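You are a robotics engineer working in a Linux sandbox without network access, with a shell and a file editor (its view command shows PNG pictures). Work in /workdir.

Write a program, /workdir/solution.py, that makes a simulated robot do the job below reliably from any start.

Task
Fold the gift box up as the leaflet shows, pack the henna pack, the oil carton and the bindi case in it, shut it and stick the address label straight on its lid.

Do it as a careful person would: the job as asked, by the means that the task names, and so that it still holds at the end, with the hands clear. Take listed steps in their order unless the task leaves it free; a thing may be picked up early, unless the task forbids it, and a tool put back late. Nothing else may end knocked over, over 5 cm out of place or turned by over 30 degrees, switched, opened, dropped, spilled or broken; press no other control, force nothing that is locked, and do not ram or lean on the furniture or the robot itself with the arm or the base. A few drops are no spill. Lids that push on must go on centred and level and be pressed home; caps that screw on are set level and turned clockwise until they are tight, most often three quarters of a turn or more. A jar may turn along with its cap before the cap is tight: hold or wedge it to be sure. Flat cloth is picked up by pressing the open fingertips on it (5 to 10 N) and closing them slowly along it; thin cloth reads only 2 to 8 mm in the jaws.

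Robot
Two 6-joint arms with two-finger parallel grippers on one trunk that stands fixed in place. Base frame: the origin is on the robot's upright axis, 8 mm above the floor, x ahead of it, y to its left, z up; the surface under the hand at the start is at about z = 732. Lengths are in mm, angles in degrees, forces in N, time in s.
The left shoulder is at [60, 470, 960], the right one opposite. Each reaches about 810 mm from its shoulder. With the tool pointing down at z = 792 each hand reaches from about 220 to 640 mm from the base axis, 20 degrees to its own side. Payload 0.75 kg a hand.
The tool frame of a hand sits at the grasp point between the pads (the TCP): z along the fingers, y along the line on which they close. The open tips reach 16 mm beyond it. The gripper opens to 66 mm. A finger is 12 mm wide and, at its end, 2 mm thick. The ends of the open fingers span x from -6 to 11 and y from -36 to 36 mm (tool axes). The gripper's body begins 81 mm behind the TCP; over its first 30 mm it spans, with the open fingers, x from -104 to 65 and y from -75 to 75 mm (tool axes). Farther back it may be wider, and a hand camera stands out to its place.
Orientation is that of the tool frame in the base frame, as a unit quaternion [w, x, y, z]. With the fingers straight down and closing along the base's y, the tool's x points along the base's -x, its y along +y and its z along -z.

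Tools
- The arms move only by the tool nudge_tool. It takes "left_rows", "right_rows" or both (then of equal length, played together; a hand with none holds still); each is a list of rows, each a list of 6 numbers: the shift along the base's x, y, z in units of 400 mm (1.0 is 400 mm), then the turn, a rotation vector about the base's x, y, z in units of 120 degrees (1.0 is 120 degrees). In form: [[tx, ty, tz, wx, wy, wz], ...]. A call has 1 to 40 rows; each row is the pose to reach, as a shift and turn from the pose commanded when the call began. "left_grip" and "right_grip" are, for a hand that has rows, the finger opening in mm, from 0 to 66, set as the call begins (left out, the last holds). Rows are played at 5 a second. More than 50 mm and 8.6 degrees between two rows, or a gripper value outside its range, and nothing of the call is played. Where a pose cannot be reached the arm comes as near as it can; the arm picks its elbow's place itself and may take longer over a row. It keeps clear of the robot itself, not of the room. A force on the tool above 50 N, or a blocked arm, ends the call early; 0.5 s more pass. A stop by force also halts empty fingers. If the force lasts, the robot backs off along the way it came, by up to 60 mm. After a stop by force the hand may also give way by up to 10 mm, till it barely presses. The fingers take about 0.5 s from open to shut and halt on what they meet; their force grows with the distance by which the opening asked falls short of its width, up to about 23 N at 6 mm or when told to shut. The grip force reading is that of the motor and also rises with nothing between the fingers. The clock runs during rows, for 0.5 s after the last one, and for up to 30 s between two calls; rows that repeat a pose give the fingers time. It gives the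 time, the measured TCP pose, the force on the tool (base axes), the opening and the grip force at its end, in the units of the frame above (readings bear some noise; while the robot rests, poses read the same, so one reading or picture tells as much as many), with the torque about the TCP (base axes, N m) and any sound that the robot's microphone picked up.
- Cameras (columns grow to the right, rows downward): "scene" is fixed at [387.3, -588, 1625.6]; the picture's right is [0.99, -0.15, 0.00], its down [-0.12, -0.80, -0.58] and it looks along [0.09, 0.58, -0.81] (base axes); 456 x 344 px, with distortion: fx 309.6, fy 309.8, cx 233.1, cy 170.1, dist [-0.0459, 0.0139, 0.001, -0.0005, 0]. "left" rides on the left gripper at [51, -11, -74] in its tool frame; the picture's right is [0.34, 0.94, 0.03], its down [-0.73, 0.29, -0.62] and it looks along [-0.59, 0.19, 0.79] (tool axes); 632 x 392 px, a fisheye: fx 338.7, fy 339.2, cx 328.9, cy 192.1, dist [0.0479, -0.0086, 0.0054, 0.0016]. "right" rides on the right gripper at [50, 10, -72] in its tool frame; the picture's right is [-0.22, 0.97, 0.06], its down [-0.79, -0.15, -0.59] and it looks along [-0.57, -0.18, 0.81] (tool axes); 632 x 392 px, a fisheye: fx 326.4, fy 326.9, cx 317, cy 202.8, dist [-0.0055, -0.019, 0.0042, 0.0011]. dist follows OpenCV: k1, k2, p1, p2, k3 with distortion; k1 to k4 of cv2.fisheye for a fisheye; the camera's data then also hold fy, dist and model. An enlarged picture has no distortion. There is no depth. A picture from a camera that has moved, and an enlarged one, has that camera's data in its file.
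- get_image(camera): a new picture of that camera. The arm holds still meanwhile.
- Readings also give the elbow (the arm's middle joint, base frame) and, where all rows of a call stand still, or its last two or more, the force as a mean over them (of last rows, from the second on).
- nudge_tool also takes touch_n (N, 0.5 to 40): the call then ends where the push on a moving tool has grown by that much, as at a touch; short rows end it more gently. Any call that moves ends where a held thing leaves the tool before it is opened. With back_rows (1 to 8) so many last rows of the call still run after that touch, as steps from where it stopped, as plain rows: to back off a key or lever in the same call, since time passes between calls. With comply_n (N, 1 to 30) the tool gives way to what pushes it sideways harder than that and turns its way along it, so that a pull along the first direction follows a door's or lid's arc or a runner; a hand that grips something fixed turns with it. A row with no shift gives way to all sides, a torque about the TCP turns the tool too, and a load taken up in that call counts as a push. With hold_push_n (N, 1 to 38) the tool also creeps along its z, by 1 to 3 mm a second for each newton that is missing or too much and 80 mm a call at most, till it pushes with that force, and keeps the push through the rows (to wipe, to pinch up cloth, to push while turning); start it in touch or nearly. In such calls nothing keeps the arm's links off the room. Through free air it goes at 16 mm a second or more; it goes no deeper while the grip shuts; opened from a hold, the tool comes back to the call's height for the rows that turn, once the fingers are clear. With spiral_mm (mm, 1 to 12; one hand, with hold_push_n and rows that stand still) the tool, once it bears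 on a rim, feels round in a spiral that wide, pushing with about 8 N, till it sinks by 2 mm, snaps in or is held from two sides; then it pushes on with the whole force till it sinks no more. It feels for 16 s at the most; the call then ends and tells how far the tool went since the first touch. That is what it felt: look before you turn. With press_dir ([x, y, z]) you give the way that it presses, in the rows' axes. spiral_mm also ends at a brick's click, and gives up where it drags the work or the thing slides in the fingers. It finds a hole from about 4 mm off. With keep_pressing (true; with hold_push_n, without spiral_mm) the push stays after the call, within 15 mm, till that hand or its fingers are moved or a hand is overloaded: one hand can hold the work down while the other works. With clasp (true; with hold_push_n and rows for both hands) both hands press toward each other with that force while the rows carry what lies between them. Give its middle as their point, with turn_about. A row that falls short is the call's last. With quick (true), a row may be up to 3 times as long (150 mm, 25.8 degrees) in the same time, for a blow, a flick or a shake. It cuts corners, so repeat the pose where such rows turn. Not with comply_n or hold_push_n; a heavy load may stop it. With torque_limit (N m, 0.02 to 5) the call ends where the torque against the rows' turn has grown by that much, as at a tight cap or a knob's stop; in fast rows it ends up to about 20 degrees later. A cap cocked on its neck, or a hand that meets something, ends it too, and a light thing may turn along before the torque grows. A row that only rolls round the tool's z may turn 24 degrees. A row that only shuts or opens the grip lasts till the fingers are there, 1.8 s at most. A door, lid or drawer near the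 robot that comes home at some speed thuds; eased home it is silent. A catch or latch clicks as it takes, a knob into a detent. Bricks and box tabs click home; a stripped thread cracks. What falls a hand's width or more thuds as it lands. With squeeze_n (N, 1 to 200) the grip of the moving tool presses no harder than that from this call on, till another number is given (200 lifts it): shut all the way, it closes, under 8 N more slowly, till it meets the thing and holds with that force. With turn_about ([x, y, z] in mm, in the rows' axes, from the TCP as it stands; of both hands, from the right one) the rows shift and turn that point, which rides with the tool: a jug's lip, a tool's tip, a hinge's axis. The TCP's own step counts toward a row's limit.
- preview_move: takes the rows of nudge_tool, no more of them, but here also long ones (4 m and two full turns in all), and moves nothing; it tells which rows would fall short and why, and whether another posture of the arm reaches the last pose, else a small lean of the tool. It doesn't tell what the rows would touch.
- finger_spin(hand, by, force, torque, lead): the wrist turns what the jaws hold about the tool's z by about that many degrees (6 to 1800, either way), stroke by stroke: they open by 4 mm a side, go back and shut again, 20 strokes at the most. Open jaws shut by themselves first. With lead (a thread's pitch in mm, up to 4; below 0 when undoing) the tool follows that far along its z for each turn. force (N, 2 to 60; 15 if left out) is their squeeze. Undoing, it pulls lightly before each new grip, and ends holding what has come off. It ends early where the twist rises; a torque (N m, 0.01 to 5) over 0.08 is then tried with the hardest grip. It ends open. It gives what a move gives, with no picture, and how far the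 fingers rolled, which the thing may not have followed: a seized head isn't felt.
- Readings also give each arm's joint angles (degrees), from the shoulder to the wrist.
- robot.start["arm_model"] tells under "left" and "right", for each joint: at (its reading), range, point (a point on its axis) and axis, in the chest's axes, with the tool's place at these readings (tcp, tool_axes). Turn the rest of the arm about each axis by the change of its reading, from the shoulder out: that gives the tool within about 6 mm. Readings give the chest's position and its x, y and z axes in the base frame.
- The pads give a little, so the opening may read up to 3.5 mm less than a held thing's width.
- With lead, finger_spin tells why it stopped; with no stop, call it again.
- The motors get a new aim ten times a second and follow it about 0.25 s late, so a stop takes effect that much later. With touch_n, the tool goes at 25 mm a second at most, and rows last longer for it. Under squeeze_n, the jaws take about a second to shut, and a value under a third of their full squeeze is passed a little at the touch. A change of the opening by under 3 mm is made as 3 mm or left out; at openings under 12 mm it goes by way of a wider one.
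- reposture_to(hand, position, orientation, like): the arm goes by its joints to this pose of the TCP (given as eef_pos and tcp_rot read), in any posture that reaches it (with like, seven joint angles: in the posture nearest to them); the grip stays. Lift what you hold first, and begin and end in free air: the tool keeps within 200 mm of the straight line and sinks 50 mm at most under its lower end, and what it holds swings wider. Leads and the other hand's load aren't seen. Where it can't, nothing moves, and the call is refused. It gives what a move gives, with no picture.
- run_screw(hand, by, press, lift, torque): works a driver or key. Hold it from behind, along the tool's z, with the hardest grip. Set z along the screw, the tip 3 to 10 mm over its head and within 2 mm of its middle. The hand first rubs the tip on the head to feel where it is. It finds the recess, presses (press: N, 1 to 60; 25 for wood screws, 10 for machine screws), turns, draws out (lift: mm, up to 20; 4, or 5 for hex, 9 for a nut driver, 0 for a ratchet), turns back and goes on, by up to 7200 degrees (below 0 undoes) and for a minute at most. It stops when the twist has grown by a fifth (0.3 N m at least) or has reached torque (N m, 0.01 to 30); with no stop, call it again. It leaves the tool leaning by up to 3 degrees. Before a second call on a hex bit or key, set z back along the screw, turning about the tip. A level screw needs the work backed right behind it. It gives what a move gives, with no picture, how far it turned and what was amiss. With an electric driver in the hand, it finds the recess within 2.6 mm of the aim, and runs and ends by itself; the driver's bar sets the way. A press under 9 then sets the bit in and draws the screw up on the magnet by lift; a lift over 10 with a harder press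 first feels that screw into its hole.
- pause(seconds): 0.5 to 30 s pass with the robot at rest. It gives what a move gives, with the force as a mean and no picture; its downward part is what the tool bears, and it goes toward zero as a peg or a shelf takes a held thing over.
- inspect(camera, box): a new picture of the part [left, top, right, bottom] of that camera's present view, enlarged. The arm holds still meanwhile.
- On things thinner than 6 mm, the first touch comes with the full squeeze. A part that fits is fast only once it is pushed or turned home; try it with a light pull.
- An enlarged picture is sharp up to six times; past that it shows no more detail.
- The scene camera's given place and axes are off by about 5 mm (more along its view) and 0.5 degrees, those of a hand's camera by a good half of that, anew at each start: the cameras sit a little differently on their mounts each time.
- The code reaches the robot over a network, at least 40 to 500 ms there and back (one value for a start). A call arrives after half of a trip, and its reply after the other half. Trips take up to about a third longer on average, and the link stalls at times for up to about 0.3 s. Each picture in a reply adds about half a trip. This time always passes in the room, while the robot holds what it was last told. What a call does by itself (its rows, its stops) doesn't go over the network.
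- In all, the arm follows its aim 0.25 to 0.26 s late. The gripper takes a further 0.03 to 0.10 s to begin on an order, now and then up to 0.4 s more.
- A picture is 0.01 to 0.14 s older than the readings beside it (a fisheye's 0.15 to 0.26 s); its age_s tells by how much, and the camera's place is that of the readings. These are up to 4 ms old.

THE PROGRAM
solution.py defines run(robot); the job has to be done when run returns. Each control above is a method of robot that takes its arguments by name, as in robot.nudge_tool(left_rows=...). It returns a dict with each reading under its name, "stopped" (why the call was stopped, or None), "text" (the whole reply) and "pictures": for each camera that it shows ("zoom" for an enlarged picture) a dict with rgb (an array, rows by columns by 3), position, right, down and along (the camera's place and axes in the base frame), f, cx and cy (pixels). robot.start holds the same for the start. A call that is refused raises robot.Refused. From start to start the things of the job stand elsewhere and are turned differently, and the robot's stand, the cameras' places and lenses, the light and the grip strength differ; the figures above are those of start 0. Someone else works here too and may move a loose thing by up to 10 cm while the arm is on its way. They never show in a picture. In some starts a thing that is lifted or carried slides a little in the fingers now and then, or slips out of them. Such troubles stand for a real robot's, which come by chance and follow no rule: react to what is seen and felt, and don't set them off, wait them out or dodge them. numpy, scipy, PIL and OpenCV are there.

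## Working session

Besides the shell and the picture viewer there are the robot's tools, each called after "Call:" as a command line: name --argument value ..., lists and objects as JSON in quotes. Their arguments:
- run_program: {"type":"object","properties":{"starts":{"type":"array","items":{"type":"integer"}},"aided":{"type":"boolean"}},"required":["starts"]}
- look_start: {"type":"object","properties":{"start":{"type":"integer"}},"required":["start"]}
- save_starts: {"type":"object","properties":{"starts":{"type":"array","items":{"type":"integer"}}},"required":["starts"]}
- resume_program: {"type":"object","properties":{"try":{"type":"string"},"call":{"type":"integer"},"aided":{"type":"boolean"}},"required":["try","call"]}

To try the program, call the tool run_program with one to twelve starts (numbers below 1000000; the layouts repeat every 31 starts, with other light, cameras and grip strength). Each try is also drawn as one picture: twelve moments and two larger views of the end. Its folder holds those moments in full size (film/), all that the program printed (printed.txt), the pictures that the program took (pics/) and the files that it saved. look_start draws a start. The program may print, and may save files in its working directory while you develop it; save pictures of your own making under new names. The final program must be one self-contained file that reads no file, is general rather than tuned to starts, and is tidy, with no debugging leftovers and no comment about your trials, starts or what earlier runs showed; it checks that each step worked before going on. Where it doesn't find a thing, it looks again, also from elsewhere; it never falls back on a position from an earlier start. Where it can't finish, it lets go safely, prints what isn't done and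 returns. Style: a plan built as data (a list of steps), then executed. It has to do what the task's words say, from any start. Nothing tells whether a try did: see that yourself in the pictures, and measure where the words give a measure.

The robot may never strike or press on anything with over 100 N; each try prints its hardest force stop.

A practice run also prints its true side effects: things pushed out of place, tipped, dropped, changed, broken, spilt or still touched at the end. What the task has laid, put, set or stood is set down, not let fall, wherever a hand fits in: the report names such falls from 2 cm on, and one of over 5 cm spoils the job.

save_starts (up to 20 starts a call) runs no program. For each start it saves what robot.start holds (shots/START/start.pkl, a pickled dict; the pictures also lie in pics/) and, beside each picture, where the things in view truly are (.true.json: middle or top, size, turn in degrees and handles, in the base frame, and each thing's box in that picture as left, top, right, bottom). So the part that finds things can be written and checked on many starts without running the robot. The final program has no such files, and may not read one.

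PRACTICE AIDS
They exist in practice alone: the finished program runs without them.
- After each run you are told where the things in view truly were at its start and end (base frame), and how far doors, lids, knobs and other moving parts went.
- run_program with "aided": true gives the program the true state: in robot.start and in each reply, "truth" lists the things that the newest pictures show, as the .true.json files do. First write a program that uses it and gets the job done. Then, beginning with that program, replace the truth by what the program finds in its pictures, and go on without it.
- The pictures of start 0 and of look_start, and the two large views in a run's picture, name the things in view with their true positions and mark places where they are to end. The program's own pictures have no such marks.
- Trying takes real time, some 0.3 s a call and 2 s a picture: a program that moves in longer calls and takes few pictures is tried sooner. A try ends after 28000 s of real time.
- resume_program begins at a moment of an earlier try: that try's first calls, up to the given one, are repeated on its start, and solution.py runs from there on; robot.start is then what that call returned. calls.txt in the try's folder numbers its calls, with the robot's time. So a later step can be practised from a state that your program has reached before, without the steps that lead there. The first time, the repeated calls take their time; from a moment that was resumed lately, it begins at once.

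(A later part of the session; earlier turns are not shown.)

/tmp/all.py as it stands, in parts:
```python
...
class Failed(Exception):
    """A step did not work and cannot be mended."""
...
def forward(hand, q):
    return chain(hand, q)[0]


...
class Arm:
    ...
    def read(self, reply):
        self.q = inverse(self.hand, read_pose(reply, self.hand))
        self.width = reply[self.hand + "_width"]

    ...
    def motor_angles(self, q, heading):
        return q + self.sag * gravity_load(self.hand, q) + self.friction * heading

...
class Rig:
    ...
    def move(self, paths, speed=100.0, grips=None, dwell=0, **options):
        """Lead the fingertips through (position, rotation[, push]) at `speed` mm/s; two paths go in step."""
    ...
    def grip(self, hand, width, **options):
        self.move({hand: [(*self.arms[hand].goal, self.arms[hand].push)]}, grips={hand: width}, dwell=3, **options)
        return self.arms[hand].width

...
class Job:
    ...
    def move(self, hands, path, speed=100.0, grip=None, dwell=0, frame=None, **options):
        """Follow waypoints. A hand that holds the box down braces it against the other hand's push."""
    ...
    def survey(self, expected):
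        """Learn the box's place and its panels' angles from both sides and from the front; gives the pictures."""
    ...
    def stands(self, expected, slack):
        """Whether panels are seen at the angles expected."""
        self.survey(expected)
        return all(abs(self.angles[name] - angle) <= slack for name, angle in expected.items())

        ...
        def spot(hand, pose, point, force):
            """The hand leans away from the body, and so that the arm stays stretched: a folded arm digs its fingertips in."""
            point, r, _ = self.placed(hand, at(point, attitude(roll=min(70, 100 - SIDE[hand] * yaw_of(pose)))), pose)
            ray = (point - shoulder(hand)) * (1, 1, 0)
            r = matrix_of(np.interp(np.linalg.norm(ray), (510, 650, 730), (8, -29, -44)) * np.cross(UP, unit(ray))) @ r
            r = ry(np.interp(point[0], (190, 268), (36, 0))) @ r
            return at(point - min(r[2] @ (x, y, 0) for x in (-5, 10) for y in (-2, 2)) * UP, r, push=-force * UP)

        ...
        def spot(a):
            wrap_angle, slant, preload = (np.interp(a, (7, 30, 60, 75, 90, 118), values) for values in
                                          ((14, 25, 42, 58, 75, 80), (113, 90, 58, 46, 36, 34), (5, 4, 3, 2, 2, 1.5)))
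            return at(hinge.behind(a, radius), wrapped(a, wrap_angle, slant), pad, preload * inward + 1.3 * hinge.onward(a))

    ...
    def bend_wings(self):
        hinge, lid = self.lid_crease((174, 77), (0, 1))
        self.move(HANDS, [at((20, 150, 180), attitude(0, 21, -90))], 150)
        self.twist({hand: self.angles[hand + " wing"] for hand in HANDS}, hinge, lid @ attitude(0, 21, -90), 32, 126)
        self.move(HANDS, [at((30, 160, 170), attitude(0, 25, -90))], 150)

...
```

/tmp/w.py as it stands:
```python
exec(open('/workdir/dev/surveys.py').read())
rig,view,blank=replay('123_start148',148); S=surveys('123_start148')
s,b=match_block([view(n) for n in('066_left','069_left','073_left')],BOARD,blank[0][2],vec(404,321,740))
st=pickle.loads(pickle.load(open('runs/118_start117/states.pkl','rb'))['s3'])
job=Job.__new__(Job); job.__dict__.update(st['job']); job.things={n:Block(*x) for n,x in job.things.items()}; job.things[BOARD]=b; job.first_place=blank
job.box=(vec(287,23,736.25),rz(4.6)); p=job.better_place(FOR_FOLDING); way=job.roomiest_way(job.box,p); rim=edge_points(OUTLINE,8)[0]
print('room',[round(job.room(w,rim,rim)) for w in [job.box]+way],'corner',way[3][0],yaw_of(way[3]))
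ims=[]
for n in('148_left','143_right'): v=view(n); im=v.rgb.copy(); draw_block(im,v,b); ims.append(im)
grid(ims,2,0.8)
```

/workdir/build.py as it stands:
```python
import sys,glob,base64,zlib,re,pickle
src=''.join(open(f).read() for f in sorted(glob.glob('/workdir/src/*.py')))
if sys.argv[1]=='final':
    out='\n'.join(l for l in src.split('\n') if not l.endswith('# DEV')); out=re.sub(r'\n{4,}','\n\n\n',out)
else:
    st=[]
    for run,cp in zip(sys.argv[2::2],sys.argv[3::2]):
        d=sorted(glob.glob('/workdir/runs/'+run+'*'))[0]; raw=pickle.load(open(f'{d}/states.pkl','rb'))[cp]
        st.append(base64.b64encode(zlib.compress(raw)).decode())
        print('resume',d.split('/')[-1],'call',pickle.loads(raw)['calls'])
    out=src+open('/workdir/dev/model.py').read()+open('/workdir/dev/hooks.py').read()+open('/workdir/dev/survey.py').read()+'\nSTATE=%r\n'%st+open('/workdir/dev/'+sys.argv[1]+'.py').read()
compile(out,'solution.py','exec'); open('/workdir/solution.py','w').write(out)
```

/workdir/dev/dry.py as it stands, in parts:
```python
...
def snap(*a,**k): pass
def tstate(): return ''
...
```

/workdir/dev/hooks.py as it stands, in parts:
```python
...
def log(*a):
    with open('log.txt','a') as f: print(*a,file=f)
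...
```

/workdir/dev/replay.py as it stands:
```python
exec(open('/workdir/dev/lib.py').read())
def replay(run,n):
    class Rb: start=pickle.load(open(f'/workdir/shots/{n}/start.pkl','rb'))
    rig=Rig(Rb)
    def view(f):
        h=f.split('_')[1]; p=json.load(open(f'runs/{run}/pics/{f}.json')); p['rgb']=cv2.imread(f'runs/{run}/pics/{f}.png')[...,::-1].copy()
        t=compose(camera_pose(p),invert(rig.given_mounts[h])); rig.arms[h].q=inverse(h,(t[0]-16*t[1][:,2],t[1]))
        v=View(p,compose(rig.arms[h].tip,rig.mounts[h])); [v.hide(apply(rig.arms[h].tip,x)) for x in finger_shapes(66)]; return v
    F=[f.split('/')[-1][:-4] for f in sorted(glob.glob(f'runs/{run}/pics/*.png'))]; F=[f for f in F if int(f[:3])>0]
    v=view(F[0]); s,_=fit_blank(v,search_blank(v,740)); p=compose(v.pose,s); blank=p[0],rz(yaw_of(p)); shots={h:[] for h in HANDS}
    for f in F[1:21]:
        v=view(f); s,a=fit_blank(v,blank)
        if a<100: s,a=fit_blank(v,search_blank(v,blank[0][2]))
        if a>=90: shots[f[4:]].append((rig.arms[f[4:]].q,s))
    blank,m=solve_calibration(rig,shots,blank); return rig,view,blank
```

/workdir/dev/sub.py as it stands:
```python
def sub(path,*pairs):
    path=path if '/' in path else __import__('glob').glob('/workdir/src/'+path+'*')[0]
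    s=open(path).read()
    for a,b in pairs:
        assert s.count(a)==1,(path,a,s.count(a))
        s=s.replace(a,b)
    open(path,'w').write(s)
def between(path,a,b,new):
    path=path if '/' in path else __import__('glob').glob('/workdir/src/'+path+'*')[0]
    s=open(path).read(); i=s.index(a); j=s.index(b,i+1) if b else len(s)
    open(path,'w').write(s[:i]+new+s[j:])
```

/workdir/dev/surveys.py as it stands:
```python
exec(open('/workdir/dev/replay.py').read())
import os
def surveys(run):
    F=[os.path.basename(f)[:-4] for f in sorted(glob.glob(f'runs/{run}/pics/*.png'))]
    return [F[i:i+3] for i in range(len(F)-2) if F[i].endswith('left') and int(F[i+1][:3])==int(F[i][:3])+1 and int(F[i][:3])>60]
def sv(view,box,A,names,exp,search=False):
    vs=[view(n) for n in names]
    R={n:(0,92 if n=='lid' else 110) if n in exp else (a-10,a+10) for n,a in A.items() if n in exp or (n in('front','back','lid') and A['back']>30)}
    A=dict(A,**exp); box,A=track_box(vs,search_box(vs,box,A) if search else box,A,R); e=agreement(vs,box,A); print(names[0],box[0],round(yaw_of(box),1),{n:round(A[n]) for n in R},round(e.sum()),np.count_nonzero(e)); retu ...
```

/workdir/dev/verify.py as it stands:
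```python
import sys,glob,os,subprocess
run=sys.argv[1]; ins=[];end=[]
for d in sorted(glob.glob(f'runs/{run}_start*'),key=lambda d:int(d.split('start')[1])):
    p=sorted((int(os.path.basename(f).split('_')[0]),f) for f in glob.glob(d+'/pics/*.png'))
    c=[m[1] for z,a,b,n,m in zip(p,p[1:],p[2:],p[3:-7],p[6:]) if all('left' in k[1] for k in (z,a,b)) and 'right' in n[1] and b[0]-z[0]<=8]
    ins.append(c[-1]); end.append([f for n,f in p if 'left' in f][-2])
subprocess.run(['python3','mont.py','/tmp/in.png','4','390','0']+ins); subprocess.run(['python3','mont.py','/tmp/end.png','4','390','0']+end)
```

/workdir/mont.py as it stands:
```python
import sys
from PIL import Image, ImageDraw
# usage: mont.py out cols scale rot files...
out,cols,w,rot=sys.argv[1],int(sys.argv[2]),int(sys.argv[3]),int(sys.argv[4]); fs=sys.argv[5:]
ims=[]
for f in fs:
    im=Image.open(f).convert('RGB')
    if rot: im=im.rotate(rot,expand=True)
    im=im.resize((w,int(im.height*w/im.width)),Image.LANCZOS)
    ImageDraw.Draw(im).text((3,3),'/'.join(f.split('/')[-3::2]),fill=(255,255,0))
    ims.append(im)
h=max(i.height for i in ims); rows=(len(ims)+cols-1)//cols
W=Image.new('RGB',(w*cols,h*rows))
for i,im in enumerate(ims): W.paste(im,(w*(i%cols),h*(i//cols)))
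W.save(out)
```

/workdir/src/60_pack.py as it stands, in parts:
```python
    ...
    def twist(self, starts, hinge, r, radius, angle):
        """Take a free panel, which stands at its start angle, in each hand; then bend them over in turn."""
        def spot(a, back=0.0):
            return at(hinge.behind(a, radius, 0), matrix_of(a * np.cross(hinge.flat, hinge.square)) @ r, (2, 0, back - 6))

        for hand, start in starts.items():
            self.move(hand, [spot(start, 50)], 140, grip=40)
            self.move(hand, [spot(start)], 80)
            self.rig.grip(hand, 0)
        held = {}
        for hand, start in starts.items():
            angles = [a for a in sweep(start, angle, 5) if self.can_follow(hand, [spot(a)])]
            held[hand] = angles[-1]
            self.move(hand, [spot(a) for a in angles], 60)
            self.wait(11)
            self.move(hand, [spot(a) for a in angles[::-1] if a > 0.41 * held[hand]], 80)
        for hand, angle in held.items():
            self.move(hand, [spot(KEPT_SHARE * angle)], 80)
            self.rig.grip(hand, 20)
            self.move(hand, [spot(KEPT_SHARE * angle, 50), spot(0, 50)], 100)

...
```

```bash
cd /workdir && python3 dev/verify.py 123 && ls runs/x115 runs/125_start115 && cat runs/125_start115/printed.txt | tail -40
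```

```text
runs/125_start115:
calls.txt
film
film.png
log.txt
pics
printed.txt
rec.pkl
s01_a_s.png
s02_a_l.png
s03_a_r.png
solution.py
states.pkl
views.pkl

runs/x115:
states.pkl
box[383, -3, 746] y11 t0 lid=1 Lbe=89 Lo=90 Lt=80 Lw=-10 Rbe=89 Ro=90 Rt=93 Ri=86
```

View /tmp/end.png

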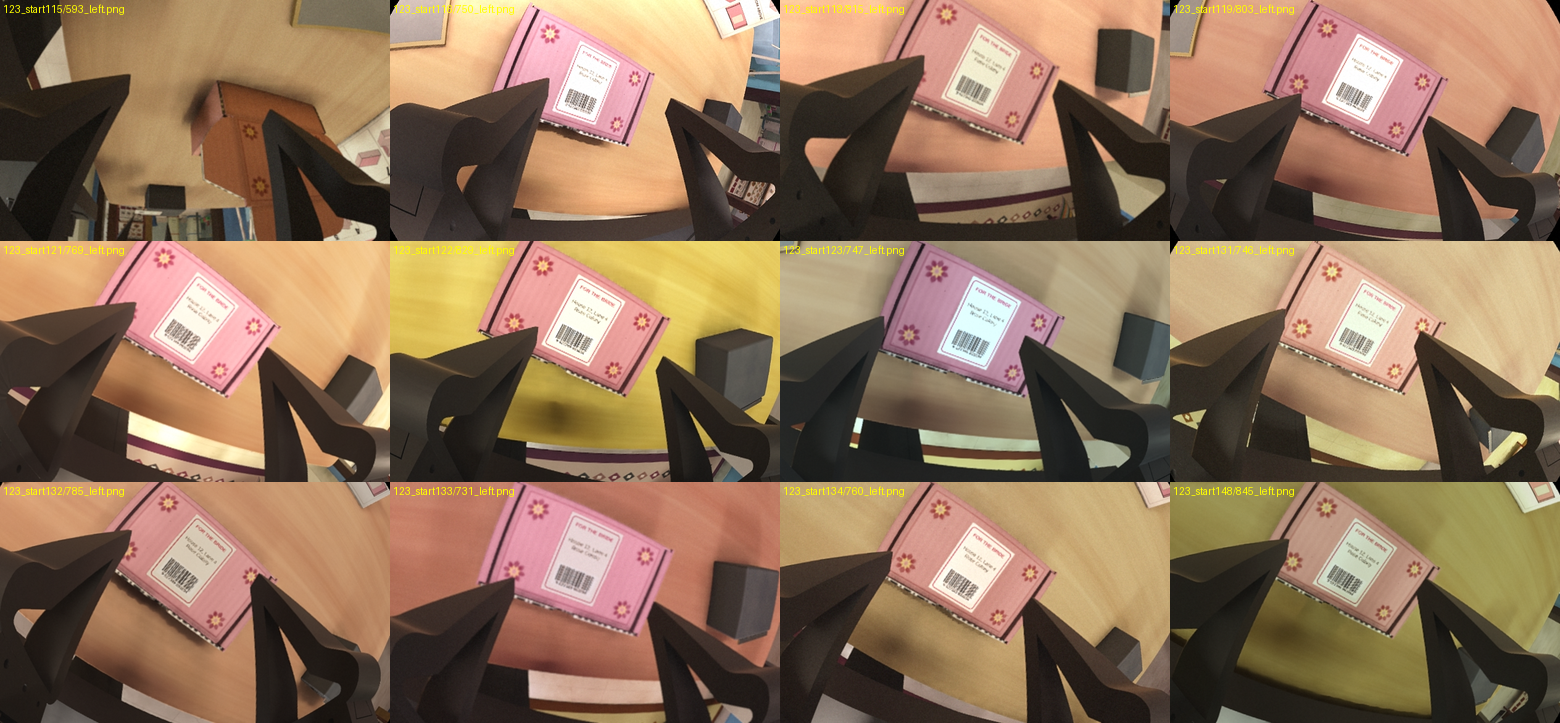

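View /tmp/in.png

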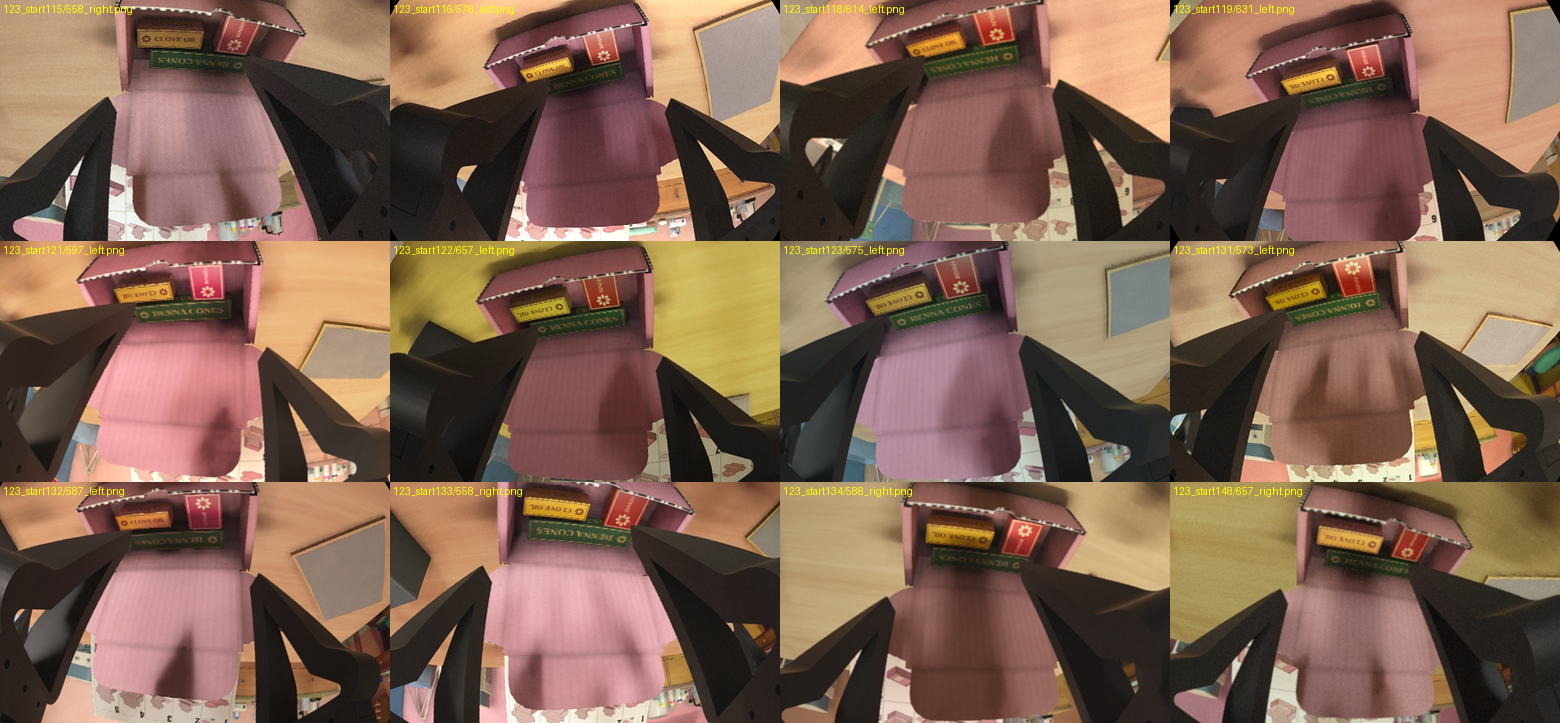

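```bash
cd /workdir && cat dev/hooks.py && cat dev/full.py && sed -n 495,530p runs/123_start115/calls.txt | cut -c1-200 && cat dev/verify.py
```

```text
# ======== DEV HOOKS
import pickle, base64, zlib, traceback, time
np.set_printoptions(suppress=True, precision=2, linewidth=220)
class Dev:
    states={}; calls=0; rec=[]; truth={}; views=[]; rig=None; job=None; npic=0; t0=time.process_time(); quiet=False; fresh=set()
def log(*a):
    with open('log.txt','a') as f: print(*a,file=f)
class Spy:
    def __init__(s,robot): s.r=robot; s.start=robot.start; s.Refused=robot.Refused; s.note(robot.start)
    def note(s,o):
        Dev.fresh={t['name'] for t in o.get('truth') or []}
        for t in o.get('truth') or []: Dev.truth[t['name']]=t
    def __getattr__(s,n):
        def f(**kw):
            o=getattr(s.r,n)(**kw); Dev.calls+=1; s.note(o)
            return o
        return f
SHORT={'front wall':'F','back wall':'B','lid':'lid','tuck flap':'flap'}
for _h in HANDS:
    for _k,_v in {'front ear':'fe','back ear':'be','outer wall':'o','wall top':'t','inner wall':'i','lid wing':'w'}.items(): SHORT[_h+' '+_k]=_h[0].upper()+_v
def tstate():
    T=Dev.truth
    if 'gift box' not in T: return ''
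    b=T['gift box']
    return 'box%s y%.0f t%s '%([int(v) for v in b['centre']],b['yaw']+90,b.get('tilt'))+' '.join('%s=%.0f%s'%(v,T['gift box '+k]['now'],'' if 'gift box '+k in Dev.fresh else '?') for k,v in SHORT.items() if 'gift box '+k in T and abs(T['gift box '+k]['now'])>=1)
def tchange():
    s=tstate().replace(', ',',').replace('?','').split(); old=getattr(Dev,'last',[]); Dev.last=s
    return ' '.join(x for x in s if x not in old)
_play=Rig.play
def play(self,call):
    try: return _play(self,call)
    finally:
        o=self.reply; s='#%d'%Dev.calls
        Dev.rec.append(dict(call=Dev.calls,o={k:v for k,v in o.items() if k!='pictures'},arms={h:dict(q=a.q,aim=a.aim,cmd=a.command,heading=a.heading,sag=a.sag,friction=a.friction,tip=a.tip,goal=a.goal) for h,a in self.arms.items()},hands=[h for h in HANDS if h+'_rows' in call],box=getattr(Dev.job,'box',None)))
        Dev.states[str(Dev.calls)]=freeze()
        box=getattr(Dev.job,'box',None)
        for h in HANDS:
            if h+'_rows' in call:
                a=self.arms[h]; fr=invert(box) if box is not None else (np.zeros(3),np.eye(3))
                g=apply(fr,a.goal[0]); s+=' %s %s e%s F%s w%.0f'%(h[0].upper(),g.round(0),(apply(fr,a.tip[0])-g).round(1),(fr[1]@o[h+'_contact_force']).round(0),a.width)
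        _L,_R=self.arms['left'],self.arms['right']; _g=hand_gap(_L.tip,_L.width,_R.tip,_R.width)
        if _g[0]<8: s+=' GAP %.0f %s'%_g
        notes=[l for l in o['text'].split('\n') if not l.startswith(('clock','left_','right_','chest','left joints','right joints'))]
        import re
        if not Dev.quiet or notes: log(re.sub(r' +',' ',s).replace('. ',' ').replace('.]',']').replace('[ ','['),'|',tchange(),[n[:70] for n in notes] or '')
Rig.play=play
_look=Rig.look
def look(self,c,*a,**k):
    v=_look(self,c,*a,**k)
    Dev.views.append(dict(cam=c,call=Dev.calls,lens=v.lens,png=cv2.imencode('.png',v.rgb)[1],pose=v.pose,truth=dict(Dev.truth),fresh=set(Dev.fresh),tips={h:self.arms[h].tip for h in HANDS},widths={h:self.arms[h].width for h in HANDS},box=getattr(Dev.job,'box',None),angles=dict(getattr(Dev.job,'angles',{}))))
    return v
Rig.look=look
def snap(name,centre=(40,0,30),w=170,cams=('scene',)):
    rig=Dev.rig
    for cam in cams:
        if cam=='scene':
            v=View(Dev.scene,camera_pose(Dev.scene)); c=apply(Dev.job.box,centre); u=v.project(c); r=w*v.lens['f']/np.linalg.norm(c-v.pose[0])
            bx=np.clip(np.r_[u-[r,.75*r],u+[r,.75*r]],0,[455,343,455,343])
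            rgb=rig.robot.inspect(camera='scene',box=[int(x) for x in bx])['pictures']['zoom']['rgb']
        else: rgb=rig.look(cam).rgb[::-1,::-1]
        Dev.npic+=1; cv2.imwrite('s%02d_%s_%s.png'%(Dev.npic,name,cam[0]),np.asarray(rgb,np.uint8)[...,::-1])
    log('  snap',Dev.npic,name,tstate())
def freeze():
    rig=Dev.rig
    return pickle.dumps(dict(rig={k:({a:b for a,b in v.items() if a not in('pictures','truth')} if k=='reply' else v) for k,v in rig.__dict__.items() if k not in('arms','robot')},arms={h:a.__dict__ for h,a in rig.arms.items()},job={k:({n:(b.name,b.pose,b.size) for n,b in v.items()} if k=='things' else v) for k,v in Dev.job.__dict__.items() if k not in('rig','arms','views')},calls=Dev.calls,truth=Dev.truth,scene=Dev.scene))
def checkpoint(name):
    Dev.states[name]=freeze()
    log('== checkpoint',name,'call',Dev.calls,'t %.0f cpu %.0f'%(Dev.rig.reply['clock'],time.process_time()-Dev.t0),tstate())
def run(robot):
    spy=Spy(robot)
    if STATE:
        st=min((pickle.loads(zlib.decompress(base64.b64decode(x))) for x in STATE),key=lambda st:sum(np.linalg.norm(vec(*st['rig']['reply'][h+'_eef_pos'])-robot.start[h+'_eef_pos']) for h in HANDS))
        rig=Rig.__new__(Rig); rig.__dict__.update(st['rig']); rig.robot=spy; rig.arms={}
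        for h in HANDS: rig.arms[h]=Arm.__new__(Arm); rig.arms[h].__dict__.update(st['arms'][h])
        job=Job(rig); job.__dict__.update(st['job']); job.things={n:Block(*b) for n,b in job.things.items()}; Dev.calls=st['calls']; Dev.truth=dict(st['truth'],**Dev.truth); Dev.scene=st['scene']
    else:
        rig=Rig(spy); job=Job(rig); Dev.scene=dict(robot.start['pictures']['scene'],rgb=np.zeros((1,1,3)))
    Dev.rig,Dev.job=rig,job
    try: experiment(job)
    except Exception: log(traceback.format_exc()); print(traceback.format_exc()[-50:])
    pickle.dump(Dev.views,open('views.pkl','wb'))
    pickle.dump(Dev.states,open('states.pkl','wb'))
    pickle.dump(Dev.rec,open('rec.pkl','wb'))
    log('END',tstate())
def draw(*a,**k): pass

def relocate(job):
    job.box,job.angles=true_box(Dev.truth,Dev.fresh,job.box[0][2]); log('  relocate',job.box[0],'%.1f'%yaw_of(job.box))
FIRST,STOP=None,{}
def tbox(): return true_box(Dev.truth,Dev.fresh,Dev.truth['gift box']['centre'][2]-1.5)
_survey=Job.survey
def _s(job,expected):
    q=Dev.quiet; Dev.quiet=True
    try: return _survey(job,expected)
    finally:
        Dev.quiet=q
        if 'gift box' in Dev.truth:
            b,A=tbox(); b=compose(job.G,b)
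            log('  seen',job.box[0][:2].round(),'%.1f'%yaw_of(job.box),'err',(job.box[0]-b[0])[:2].round(1),'%.1f'%(yaw_of(job.box)-yaw_of(b)),' '.join('%s %.0f/%.0f'%(SHORT[TNAME[k]],v,A.get(k,-99)) for k,v in job.angles.items() if k in TNAME and (k in expected or abs(v-A.get(k,v))>4)))
        else: log('  seen',job.box[0][:2].round(),'%.1f'%yaw_of(job.box),' '.join('%s %.0f'%(SHORT[TNAME[k]],v) for k,v in job.angles.items() if k in expected or k in('front','back','lid')))
Job.survey=_s
_find=Job.find
def _f(job,name):
    q=Dev.quiet; Dev.quiet=True
    try: b=_find(job,name)
    finally: Dev.quiet=q
    if name in Dev.truth:
        t=true_block(name); p=compose(job.G,t.pose); log('  found',name,'err',apply(invert(p),b.pose[0]).round(1),'%.1f'%wrap(yaw_of(b.pose)-yaw_of(p),180),(b.size-t.size).round(1))
    return b
Job.find=_f
def experiment(job):
    plan=make_plan(job); Dev.quiet=not hasattr(job,'step')
    for i in range(getattr(job,'step',0) if FIRST is None else FIRST,STOP.get(getattr(job,"step",0),len(plan))):
        job.step=i; checkpoint('s%d'%i); log('####',i,plan[i].title)
        try: carry_out(job,plan[i])
        except Failed as e:
            log('FAILED',i,traceback.format_exc()); print('FAILED',i,e)
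            if job.box: snap('failed')
            return
        if i==0:
            Dev.quiet=False
            if Dev.truth: job.G=compose(job.box,invert(tbox()[0]))
    job.step=i+1; checkpoint('s%d'%(i+1)); snap('end'); job.rest(HANDS); print('OK')
495 1014.1 s nudge_tool
496 1015.6 s nudge_tool
497 1019.8 s nudge_tool
498 1021.0 s nudge_tool
499 1021.1 s get_image
500 1021.4 s get_image
501 1024.6 s nudge_tool
502 1024.7 s get_image
503 1027.8 s nudge_tool
504 1029.7 s nudge_tool
505 1030.5 s nudge_tool
506 1031.5 s nudge_tool
507 1031.7 s get_image
508 1031.8 s get_image
509 1035.1 s nudge_tool
510 1035.2 s get_image
511 1038.3 s nudge_tool
512 1041.1 s nudge_tool
513 1042.1 s nudge_tool
514 1043.5 s nudge_tool
515 1045.1 s nudge_tool
516 1046.7 s nudge_tool
517 1048.1 s nudge_tool
518 1049.7 s nudge_tool
519 1055.8 s nudge_tool
520 1067.4 s pause
521 1071.3 s nudge_tool
522 1077.3 s nudge_tool
523 1089.0 s pause
524 1092.8 s nudge_tool
525 1094.4 s nudge_tool
526 1096.0 s nudge_tool
527 1100.0 s nudge_tool
528 1101.9 s nudge_tool
529 1103.9 s nudge_tool
530 1108.0 s nudge_tool
import sys,glob,os,subprocess
run=sys.argv[1]; ins=[];end=[]
for d in sorted(glob.glob(f'runs/{run}_start*'),key=lambda d:int(d.split('start')[1])):
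    p=sorted((int(os.path.basename(f).split('_')[0]),f) for f in glob.glob(d+'/pics/*.png'))
    c=[m[1] for z,a,b,n,m in zip(p,p[1:],p[2:],p[3:-7],p[6:]) if all('left' in k[1] for k in (z,a,b)) and 'right' in n[1] and b[0]-z[0]<=8]
    ins.append(c[-1]); end.append([f for n,f in p if 'left' in f][-2])
subprocess.run(['python3','mont.py','/tmp/in.png','4','390','0']+ins); subprocess.run(['python3','mont.py','/tmp/end.png','4','390','0']+end)
```

```bash
cd /workdir && cat > /tmp/p.py <<'EOF'
exec(open('/workdir/dev/sub.py').read())
sub('60',('''            self.move(hand, [spot(start)], 80)
            self.rig.grip(hand, 0)
        held = {}
''','''            self.move(hand, [spot(start)], 80)
        self.rig.move({hand: [self.arms[hand].goal] for hand in starts}, grips=dict.fromkeys(starts, 0), dwell=4)
        if not all(0.7 < self.arms[hand].width < 6 for hand in starts):
            raise Failed("the fingers missed the card")
        held = {}
'''),('''Take a free panel, which stands at its start angle, in each hand; then bend them over in turn.''','''Take a free panel, which stands at its start angle, in each hand at once; then bend them over in turn.'''))
EOF
python3 /tmp/p.py
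cat > dev/e69.py <<'EOF'
def resync(job):
    for h,a in job.arms.items():
        a.read(job.rig.robot.start); a.aim=a.q.copy(); a.command=forward(h,a.motor_angles(a.q,a.heading))
def experiment(job):
    resync(job); log(tstate(), job.angles)
    job.survey({'left wing':0,'right wing':0})
    job.bend_wings(); snap('w'); print(job.stands({'left wing':76,'right wing':76},15),tstate())
EOF
sed -i 's/^    job.survey.*$//' dev/e69.py
python3 build.py e69 x115 s22; cat src/37_track*; grep -n "wing" src/56_fold* | head
```

```text
resume x115 call 511


def within(polygon, points):
    """Which points lie inside a flat polygon."""
    a = np.asarray(polygon, float)
    b, x, y = np.roll(a, -1, 0), points[:, :1], points[:, 1:2]
    crossings = ((a[:, 1] > y) != (b[:, 1] > y)) & (x < a[:, 0] + (y - a[:, 1]) * (b[:, 0] - a[:, 0]) / (b[:, 1] - a[:, 1] + 1e-9))
    return crossings.sum(1) % 2 == 1


class Edges:
    """Those points on the panels' rims at which a view should show pink card ending."""

    RIMS = [edge_points(outline, 5, 4) for *_, outline in PANELS.values()]
    PANEL = np.concatenate([np.full(len(points), i) for i, (points, _) in enumerate(RIMS)])
    POINTS, OUTWARD = (np.vstack(column) for column in zip(*RIMS))
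    CUT = ~within(OUTLINE, POINTS + OUTWARD) | ((np.abs(np.abs(POINTS[:, 0]) - 53.3) < 1.1) & (np.abs(POINTS[:, 1]) > 88))
    CLEAR = 0.022

    def __init__(self, view, box, angles):
        self.view = view
        poses = [compose(box, pose) for pose in panel_poses(angles).values()]
        eyes = np.array([apply(invert(pose), view.pose[0]) for pose in poses])
        sight = unit(eyes[self.PANEL] - self.POINTS)
        self.points, self.use = self.POINTS + CARD * UP * (sight[:, 2:] > 0), slice(None)
        points, outward, _ = self.placed(box, angles)
        hidden, backed = np.abs(sight[:, 2]) < 0.15, np.zeros(len(points), bool)
        for i, (pose, eye, (*_, outline)) in enumerate(zip(poses, eyes, PANELS.values())):
            for reach in (-1.5, 3.5):
                ray = apply(invert(pose), points + reach * outward) - eye
                share = (CARD * (eye[2] > 0) - eye[2]) / (ray[:, 2] + 1e-9)
                hit = within(outline, eye + share[:, None] * ray) & (share > 0) & (self.PANEL != i)
                hidden |= hit & ((1 - share) * np.linalg.norm(ray, axis=1) > 1)
                backed |= hit & (reach > 0)
        cut_face = self.CUT & (np.sum(sight * self.OUTWARD, 1) > 0.3)
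        self.use = np.flatnonzero(~hidden & (cut_face | ~backed) & (apply(invert(view.pose), points)[:, 2] > 20))

    def placed(self, box, angles):
        positions, rotations = (np.array(column)[self.PANEL[self.use]] for column in zip(*panel_poses(angles).values()))
        points, outward, tangents = (np.einsum("nij,nj->ni", box[1] @ rotations, v[self.use])
                                     for v in (self.points, self.OUTWARD, np.cross(UP, self.OUTWARD)))
        return points + apply(box, positions), outward, tangents

    def evidence(self, box, angles):
        """For each point: up to 1 where its edge shows, down to -1 where it is missing, 0 where the robot hides it."""
        if not len(self.use):
            return np.zeros(0)
        fading = self.view.fading(*self.view.rims(*self.placed(box, angles)), np.arange(-2.0, 3)).max(1)
        return np.nan_to_num(np.clip((fading / self.CLEAR - 1) / 0.6, -1, 1))


def agreement(views, box, angles):
    return np.concatenate([Edges(view, box, angles).evidence(box, angles) for view in views])


def search_box(views, box, angles):
    """Rough place of a box that has been pushed aside."""
    shifts = np.array(list(itertools.product(range(-120, 121, 6), range(-120, 121, 6), (0,))))
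    images, found = [view.pinkness() for view in views], []
    for turn in range(-30, 31, 5):
        turned, scores = (box[0], rz(turn) @ box[1]), np.zeros(len(shifts))
        for view, image in zip(views, images):
            points, outward, _ = Edges(view, turned, angles).placed(turned, angles)
            inner, outer = (sample(image, view.project((points + d * outward)[::2] + shifts[:, None])) for d in (-5, 5))
            scores += np.nan_to_num(np.clip(inner - outer, -0.1, 0.1)).sum(1)
        found.append((scores.max(), scores.argmax(), turn))
    _, best, turn = max(found)
    return box[0] + shifts[best], rz(turn) @ box[1]


def refine_box(views, box, angles, free, reaches=(12, 8, 5, 3, 3)):
    """Fit the box's place and the angles of the free panels to the nearest edges."""
    def state(x):
        return (box[0] + vec(*x[:2], 0), rz(x[2]) @ box[1]), dict(angles, **{name: angles.get(name, 0) + d for name, d in zip(free, x[3:])})

    x = np.zeros(3 + len(free))
    for reach in reaches:
        matches, offsets = [], np.arange(-reach - 1, reach + 1.01, 0.5)
        for view in views:
            edges = Edges(view, *state(x))
            if len(edges.use):
                pixels, across = view.rims(*edges.placed(*state(x)))
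                shift, strength = strongest(np.sqrt(np.nan_to_num(view.fading(pixels, across, offsets))), offsets, reach)
                found = strength ** 2 > Edges.CLEAR
                edges.use = edges.use[found]
                matches.append((edges, (pixels + across * shift[:, None])[found], across[found]))

        def misfit(x):
            rows = [np.sum((edges.view.project(edges.placed(*state(x))[0]) - target) * across, 1) for edges, target, across in matches]
            return np.concatenate(rows + [x / 8])

        x = least_squares(misfit, x, loss="cauchy", f_scale=max(0.8, reach / 5), max_nfev=6).x
    return state(x)


def track_box(views, box, angles, ranges):
    """The box's place and its panels' angles, of which those named may lie anywhere in their ranges."""
    for _ in range(2):
        box, angles = refine_box(views, box, angles, [], (12, 7, 4))
        for name, (low, high) in ranges.items():
            best = max(sweep(low, high, 5),
                       key=lambda a: agreement(views, box, dict(angles, **{name: a})).sum() - abs(a - angles.get(name, 0)) / 40)
            angles = dict(angles, **{name: best})
    refined = refine_box(views, box, angles, list(ranges), (5, 3, 3))
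    return refined if agreement(views, *refined).sum() > agreement(views, box, angles).sum() - 20 else (box, angles)
153:        """Tip the box onto its back edge, set a pad under the side strip's end, put the box down and swing the strip up."""
```

Call:
resume_program --try "123_start115" --call 511 --aided true

```text
start 115: the program ran to its end; ended at 1117 s after 28 calls; force stops 0; side effects: none; picture: runs/126_start115/film.png
truly, at the start (base frame, mm): gift box middle [338.0, -18.0, 745.0], turned -87.0 degrees; henna pack middle [448.0, 392.0, 761.0], turned -153.0 degrees; gift box inside top [342.0, -17.0, 747.0], turned -87.0 degrees; oil carton middle [503.0, 326.0, 763.0], turned 128.0 degrees; bindi case middle [537.0, 249.0, 761.0], turned -19.0 degrees; address label middle [366.0, -395.0, 819.0], turned -92.0 degrees; gift box right outer wall middle [344.0, -132.0, 745.0], turned to -0.0 degrees (shut 90.0, open 0.0); gift box right wall top middle [345.0, -162.0, 745.0], turned to -0.0 degrees (shut 90.0, open 0.0); gift box right front ear middle [267.0, -128.0, 745.0], turned to -0.0 degrees (shut 90.0, open 0.0); gift box right inner wall middle [346.0, -191.0, 745.0], turned to -0.0 degrees (shut 90.0, open 0.0); gift box right back ear middle [420.0, -121.0, 745.0], turned to 0.0 degrees (shut 90.0, open 0.0); gift box left inner wall middle [330.0, 156.0, 745.0], turned to -0.0 degrees (shut 90.0, open 0.0); gift box left wall top middle [331.0, 127.0, 745.0], turned to -0.0 degrees (shut 90.0, open 0.0); gift box front wall middle [261.0, -21.0, 745.0], turned to 0.0 degrees (shut 90.0, open 0.0); gift box left back ear middle [410.0, 93.0, 745.0], turned to 0.0 degrees (shut 90.0, open 0.0); gift box back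 wall middle [416.0, -14.0, 745.0], turned to -0.0 degrees (shut 90.0, open 0.0)
truly, at the end (base frame, mm): gift box middle [372.0, 4.0, 745.0], turned -89.0 degrees; henna pack middle [406.0, 7.0, 755.0], turned -88.0 degrees; gift box inside top [376.0, 4.0, 747.0], turned -89.0 degrees; oil carton middle [373.0, -35.0, 758.0], turned 94.0 degrees; bindi case middle [361.0, 39.0, 755.0], turned -178.0 degrees; address label middle [366.0, -395.0, 819.0], turned -92.0 degrees; gift box right lid wing middle [406.0, -78.0, 848.0], turned to 74.1 degrees (shut 90.0, open 0.0); gift box left lid wing middle [403.0, 87.0, 848.0], turned to 73.9 degrees (shut 90.0, open 0.0); gift box right wall top middle [374.0, -82.0, 798.0], turned to 92.9 degrees (shut 90.0, open 0.0); gift box left wall top middle [371.0, 89.0, 799.0], turned to 80.4 degrees (shut 90.0, open 0.0); gift box right outer wall middle [374.0, -85.0, 772.0], turned to 89.5 degrees (shut 90.0, open 0.0); gift box right front ear middle [345.0, -82.0, 770.0], turned to 89.4 degrees (shut 90.0, open 0.0); gift box left outer wall middle [371.0, 92.0, 772.0], turned to 89.5 degrees (shut 90.0, open 0.0); gift box right inner wall middle [374.0, -78.0, 772.0], turned to 86.3 degrees (shut 90.0, open 0.0); gift box left front ear middle [341.0, 88.0, 770.0], turned to 89.4 degrees (shut 90.0, open 0.0); gift box left inner wall middle [371.0, 85.0, 774.0], turned to 98.7 degrees (shut 90.0, open 0.0)
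truly, parts that move: gift box right outer wall turns from 90 (shut) to 0 (open) degrees: -0 at the start, -0.8 to 91.4 on the way, 89.5 at the end; gift box right wall top turns from 90 (shut) to 0 (open) degrees: -0 at the start, -0.1 to 98.7 on the way, 92.9 at the end; gift box right front ear turns from 90 (shut) to 0 (open) degrees: -0 at the start, -5.9 to 154.6 on the way, 89.4 at the end; gift box right inner wall turns from 90 (shut) to 0 (open) degrees: -0 at the start, -0.1 to 110.8 on the way, 86.3 at the end; gift box right back ear turns from 90 (shut) to 0 (open) degrees: 0 at the start, -1 to 155.4 on the way, 89.4 at the end; gift box left inner wall turns from 90 (shut) to 0 (open) degrees: -0 at the start, -0 to 111.8 on the way, 98.7 at the end; gift box left wall top turns from 90 (shut) to 0 (open) degrees: -0 at the start, -0.5 to 98.4 on the way, 80.4 at the end; gift box front wall turns from 90 (shut) to 0 (open) degrees: 0 at the start, 0 to 137.5 on the way, 90 at the end
True box[372, 4, 745] y1 t0 F=90? B=89? lid=2? Lfe=89 Lbe=89? Lo=90 Lt=80 Li=99 Lw=74 Rfe=89 Rbe=89? Ro=90 Rt=93 Ri=86 Rw=74
```

```bash
cd /workdir && cut -c1-220 runs/126_start115/log.txt | head -40; python3 /tmp/w.py
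```

```text
box[370, 5, 745] y1 t0 Lfe=89 Lo=90 Lt=80 Li=99 Lw=-12 Rfe=89 Ro=90 Rt=93 Ri=86 {'floor': 0.0, 'front': np.float64(91.44860546983398), 'back': np.float64(88.4281408713244), 'lid': np.float64(2.4792319021759046), 'flap': 
#512 L [20 150 180] e[-2.7 1.8 -4.8] F[-5 3 -1] w66 R [20 -150 180] e[-2.4 0.1 -0.9] F[-5 -3 -1] w66 | box[370,5,745] y1 t0 lid=2 Lfe=89 Lbe=89 Lo=90 Lt=80 Li=99 Lw=-12 Rfe=89 Ro=90 Rt=93 Ri=86 
#513 L [51 123 166] e[-3.6 2.9 -3.3] F[-4 4 -1] w40 |  
#514 L [52 105 119] e[-5.6 1.2 -4.6] F[-2 2 1] w40 | B=89 
#515 R [51 -123 166] e[-2.1 0.3 2.3] F[-4 -3 -0] w40 |  
#516 R [52 -105 119] e[-0.9 -0.2 3.9] F[2 1 2] w40 | Rbe=89 
#517 L [52 105 119] e[-4.2 0.5 -4.8] F[-1 2 0] w2 R [52 -105 119] e[-0.5 0.1 2.7] F[0 -1 4] w2 | box[368,4,745] y2 Lw=-3 Rw=2 
#518 L [29 61 119] e[-2.2 0.9 -3.6] F[-5 9 -1] w2 | box[370,5,746] Lw=124 Rw=1 
#520 L [30 94 119] e[-1.5 0.6 -3.9] F[5 -5 -2] w2 | box[371,6,746] y1 Lw=53 
#521 R [29 -61 119] e[-1.8 0.5 3.4] F[-4 -7 -0] w2 | box[370,8,746] y0 Lw=54 Rw=125 
#523 R [30 -94 119] e[-1 1.2 3.1] F[4 4 -0] w2 | box[371,7,746] y1 Rw=53 
#524 L [25 84 119] e[-0.9 -0.4 -3.4] F[-3 6 0] w2 | box[370,5,746] lid=1 Lw=76 Rw=54 
#525 L [25 84 119] e[-2.7 -1.8 -4 ] F[-3 6 0] w20 | box[370,5,745] y0 lid=2 Lw=74 Rw=53 
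#526 L [51 123 166] e[-3.1 0.5 -3.7] F[-4 3 -0] w20 |  
#527 R [25 -84 119] e[0.8 -1.1 2.8] F[-3 -6 2] w2 | box[372,4,745] y1 Rw=76 
#528 R [25 -84 119] e[0.7 -0.6 2.8] F[1 2 1] w20 | Rw=74 
#529 R [51 -123 166] e[-0.6 -0.7 2.5] F[-4 -2 -1] w20 |  
#530 L [30 160 170] e[-4.2 -0.7 -2.2] F[5 -4 0] w20 R [30 -160 170] e[-1.8 1.8 2.2] F[6 4 0] w20 |  
  snap 1 w box[372, 4, 745] y1 t0 B=89? lid=2? Lfe=89? Lbe=89 Lo=90 Lt=80 Li=99 Lw=74 Rfe=89? Rbe=89 Ro=90 Rt=93 Ri=86? Rw=74
#532 R [-15 -175 125] e[-0.4 -0.8 2.9] F[4 2 -1] w20 |  
#533 L [-15 175 125] e[-5.6 -2.6 2.8] F[4 -2 -2] w20 |  
#534 L [-15 175 125] e[-1.6 -0.6 3.2] F[-1 0 1] w66 R [-15 -175 125] e[-0.9 -0.6 2.6] F[4 1 -0] w66 |  
#537 R [-60 -45 150] e[0.3 -0.9 1.3] F[-2 -7 -0] w66 | F=90 
#539 R [-15 -175 125] e[0.4 1.2 1 ] F[4 4 -1] w66 |  
  survey 3 377 of 401
END box[372, 4, 745] y1 t0 F=90? B=89? lid=2? Lfe=89 Lbe=89? Lo=90 Lt=80 Li=99 Lw=74 Rfe=89 Rbe=89? Ro=90 Rt=93 Ri=86 Rw=74
  match gift board [0.71] [234.1  137.68   8.01]
  place [369.   -20.   736.25] -4 cost 23 now 215
room [20, 21, 23, 25, 26, 18, 16, 11, 7] corner [287.   -34.   736.25] 4.6000000000000005
```

```bash
cd /workdir && cat dev/surveys.py | head -60; cat src/45_needs*; cat src/35_model*
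```

```text
exec(open('/workdir/dev/replay.py').read())
import os
def surveys(run):
    F=[os.path.basename(f)[:-4] for f in sorted(glob.glob(f'runs/{run}/pics/*.png'))]
    return [F[i:i+3] for i in range(len(F)-2) if F[i].endswith('left') and int(F[i+1][:3])==int(F[i][:3])+1 and int(F[i][:3])>60]
def sv(view,box,A,names,exp,search=False):
    vs=[view(n) for n in names]
    R={n:(0,92 if n=='lid' else 110) if n in exp else (a-10,a+10) for n,a in A.items() if n in exp or (n in('front','back','lid') and A['back']>30)}
    A=dict(A,**exp); box,A=track_box(vs,search_box(vs,box,A) if search else box,A,R); e=agreement(vs,box,A); print(names[0],box[0],round(yaw_of(box),1),{n:round(A[n]) for n in R},round(e.sum()),np.count_nonzero(e)); return box,A,vs

# ---------------------------------------------------------------- what each stage asks of the box's place

# In the box's frame: the outlines that must clear the gift board and the taller label feeder, the points that must lie
# on the table, and the farthest place of a wrist (of the nearer hand, if none is named). Then the box's x and y ranges.
Needs = collections.namedtuple("Needs", "low high footing hand wrist xs ys")
TABLE_SLANT = 14  # the most by which the table's edge, which the blank clears at first, is taken to run askew
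FLOOR = both_halves([(-46, 82), (46, 82)])
AROUND_WALLS = both_halves([(-100, 150), (60, 150)])
AROUND_BLANK = [(-115, -200), (-80, -272), (20, -272), (40, -232), (125, -215), (135, -150), (250, -130),
                (250, 130), (135, 150), (125, 215), (30, 260), (-45, 260), (-115, 200)]
FOR_FOLDING = Needs(OUTLINE, AROUND_BLANK, [(-113, 29), (-113, -29), (-30, -205)], None, (115, 66, 195), (369, 380), (-100, 100))
FOR_LEFT_WALL = Needs([(-46, -82), (46, -82), (46, 195), (0, 215), (-45, 215)], AROUND_WALLS,
                      FLOOR + [(-30, 205)], "right", (-55, 85, 280), (360, 390), (-100, 100))
FOR_PACKING = Needs(both_halves([(-46, 85), (52, 95)]), AROUND_WALLS, FLOOR, "left", (-57, -25, 300), (362, 385), (-60, 40))
FOR_SHUTTING = Needs(FLOOR, AROUND_WALLS, FLOOR, None, (0, 90, 280), (362, 380), (-45, 45))



# ---------------------------------------------------------------- the box as hinged panels

def both_halves(half):
    return half + [(x, -y) for x, y in half[::-1]]


def list_panels():
    """Name: (parent, a point on its crease, the way it lies from there when flat, its flat outline)."""
    ear = [(54.3, 85), (101.6, 85), (100, 106.7), (85.9, 131.4), (58.3, 131.4), (54.3, 127.4)]
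    wing = [(105.8, 77), (108.8, 88.5), (118, 100), (133, 111.8), (148.5, 120), (181.5, 120), (196.1, 77)]
    panels = {
        "floor": (None, None, None, both_halves([(-51.6, 88.3), (51.6, 88.3)])),
        "front": ("floor", (-51.6, 0), (-1, 0), both_halves([(-94.2, 3), (-98.5, 8.4), (-103.7, 10), (-103.7, 85), (-51.6, 85)])),
        "back": ("floor", (51.6, 0), (1, 0), both_halves([(51.6, 85), (104.6, 85)])),
        "lid": ("back", (104.6, 0), (1, 0), both_halves([(104.6, 77), (202.6, 77)])),
        "flap": ("lid", (202.6, 0), (1, 0), both_halves([(202.6, 72), (229, 72), (236.5, 70), (242.8, 65.3), (247.2, 59), (249.2, 51.7)]))}
    for side, s in SIDE.items():
        for name, parent, y, outline in (
                ("front ear", "front", 85, [(-x, y) for x, y in ear]),
                ("back ear", "back", 85, ear),
                ("wing", "lid", 77, wing),
                ("outer", "floor", 88.3, [(-52.3, 88.3), (52.3, 88.3), (52.3, 141.4), (-52.3, 141.4)]),
                ("top", side + " outer", 141.4, [(-48.4, 141.4), (48.4, 141.4), (48, 147.9), (-48, 147.9)]),
                ("inner", side + " top", 147.9, [(-48, 147.9), (48, 147.9), (45.4, 197.5), (-45.4, 197.5)])):
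            panels[f"{side} {name}"] = parent, (0, s * y), (0, s), [(x, s * y) for x, y in outline]
    return panels


PANELS = list_panels()


def panel_poses(angles):
    """For each panel, the pose that takes it from the flat blank to its place in the box's frame."""
    poses = {"floor": (np.zeros(3), np.eye(3))}
    for name, (parent, point, flat, _) in list(PANELS.items())[1:]:
        turn, pivot = matrix_of(angles.get(name, 0.0) * vec(flat[1], -flat[0], 0)), vec(*point, CARD / 2)
        poses[name] = compose(poses[parent], (pivot - turn @ pivot, turn))
    return poses
```

```bash
cd /workdir && cat > /tmp/w2.py <<'EOF'
exec(open('/tmp/w.py').read())
import matplotlib
EOF
grep -n "def grid" -A8 dev/*.py | head -20; cat runs/123_start148/printed.txt | head; ls runs/123_start148/pics | sed -n 30,70p | tr '\n' ' '; grep -n "OUTLINE =" -A8 src/*; grep -n "BOARD_RIM" src/*
```

```text
dev/lib.py:46:def grid(ims,cols,scale=1):
dev/lib.py-47-    ims=list(ims)
dev/lib.py-48-    while len(ims)%cols: ims.append(ims[0]*0)
dev/lib.py-49-    save('m',cv2.resize(np.vstack([np.hstack(ims[i:i+cols]) for i in range(0,len(ims),cols)]),None,fx=scale,fy=scale,interpolation=cv2.INTER_AREA))
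The box is folded, packed, shut and labelled.
032_right.png 035_right.json 035_right.png 037_right.json 037_right.png 040_right.json 040_right.png 042_right.json 042_right.png 044_right.json 044_right.png 047_right.json 047_right.png 050_right.json 050_right.png 052_right.json 052_right.png 055_right.json 055_right.png 060_left.json 060_left.png 062_left.json 062_left.png 066_left.json 066_left.png 069_left.json 069_left.png 073_left.json 073_left.png 076_right.json 076_right.png 079_right.json 079_right.png 082_right.json 082_right.png 086_right.json 086_right.png 091_left.json 091_left.png 092_right.json 092_right.png src/30_vision.py:151:HALF_OUTLINE = [
src/30_vision.py-152-    (-93.8, 0), (-94.6, 3.8), (-96.7, 7.1), (-100, 9.2), (-103.7, 10), (-103.7, 85), (-101.6, 85), (-100, 106.7),
src/30_vision.py-153-    (-85.9, 131.4), (-58.3, 131.4), (-54.3, 127.4), (-52.3, 127.4), (-52.3, 141.4), (-48.4, 141.4), (-45.4, 197.5),
src/30_vision.py-154-    (-8, 197.5), (-7, 200.2), (7, 200.2), (8, 197.5), (45.4, 197.5), (48.4, 141.4), (52.3, 141.4), (52.3, 127.4),
src/30_vision.py-155-    (54.3, 127.4), (58.3, 131.4), (85.9, 131.4), (100, 106.7), (101.6, 85), (103.5, 85), (103.5, 77), (105.8, 77),
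src/30_vision.py-156-    (108.8, 88.5), (118, 100), (133, 111.8), (148.5, 120), (181.5, 120), (196.1, 77), (203, 77), (203, 72), (229, 72),
src/30_vision.py-157-    (236.5, 70), (242.8, 65.3), (247.2, 59), (249.2, 51.7), (249.2, 0)]
src/30_vision.py:158:OUTLINE = np.array(HALF_OUTLINE + [(x, -y) for x, y in HALF_OUTLINE[-2:0:-1]])
src/30_vision.py-159-
src/30_vision.py-160-
src/30_vision.py-161-def search_blank(view, height):
src/30_vision.py-162-    return search_outline([(view, view.pinkness())], OUTLINE, height, range(-75, 76, 3), 4.0, 2.0)
src/30_vision.py-163-
src/30_vision.py-164-
src/30_vision.py-165-def fit_blank(view, guess, reaches=(30, 20, 12, 7, 4, 3)):
src/30_vision.py-166-    """The flat blank's pose in the camera's frame, and how many outline points agree with it."""
src/38_things.py:6:FEEDER_HEIGHT, BOARD_RIM = 75.0, 7.0
src/54_place.py:8:                   for other, half, points in ((board.pose, board.size / 2 + BOARD_RIM, low), (feeder, vec(71, 60, 0), high)))
```

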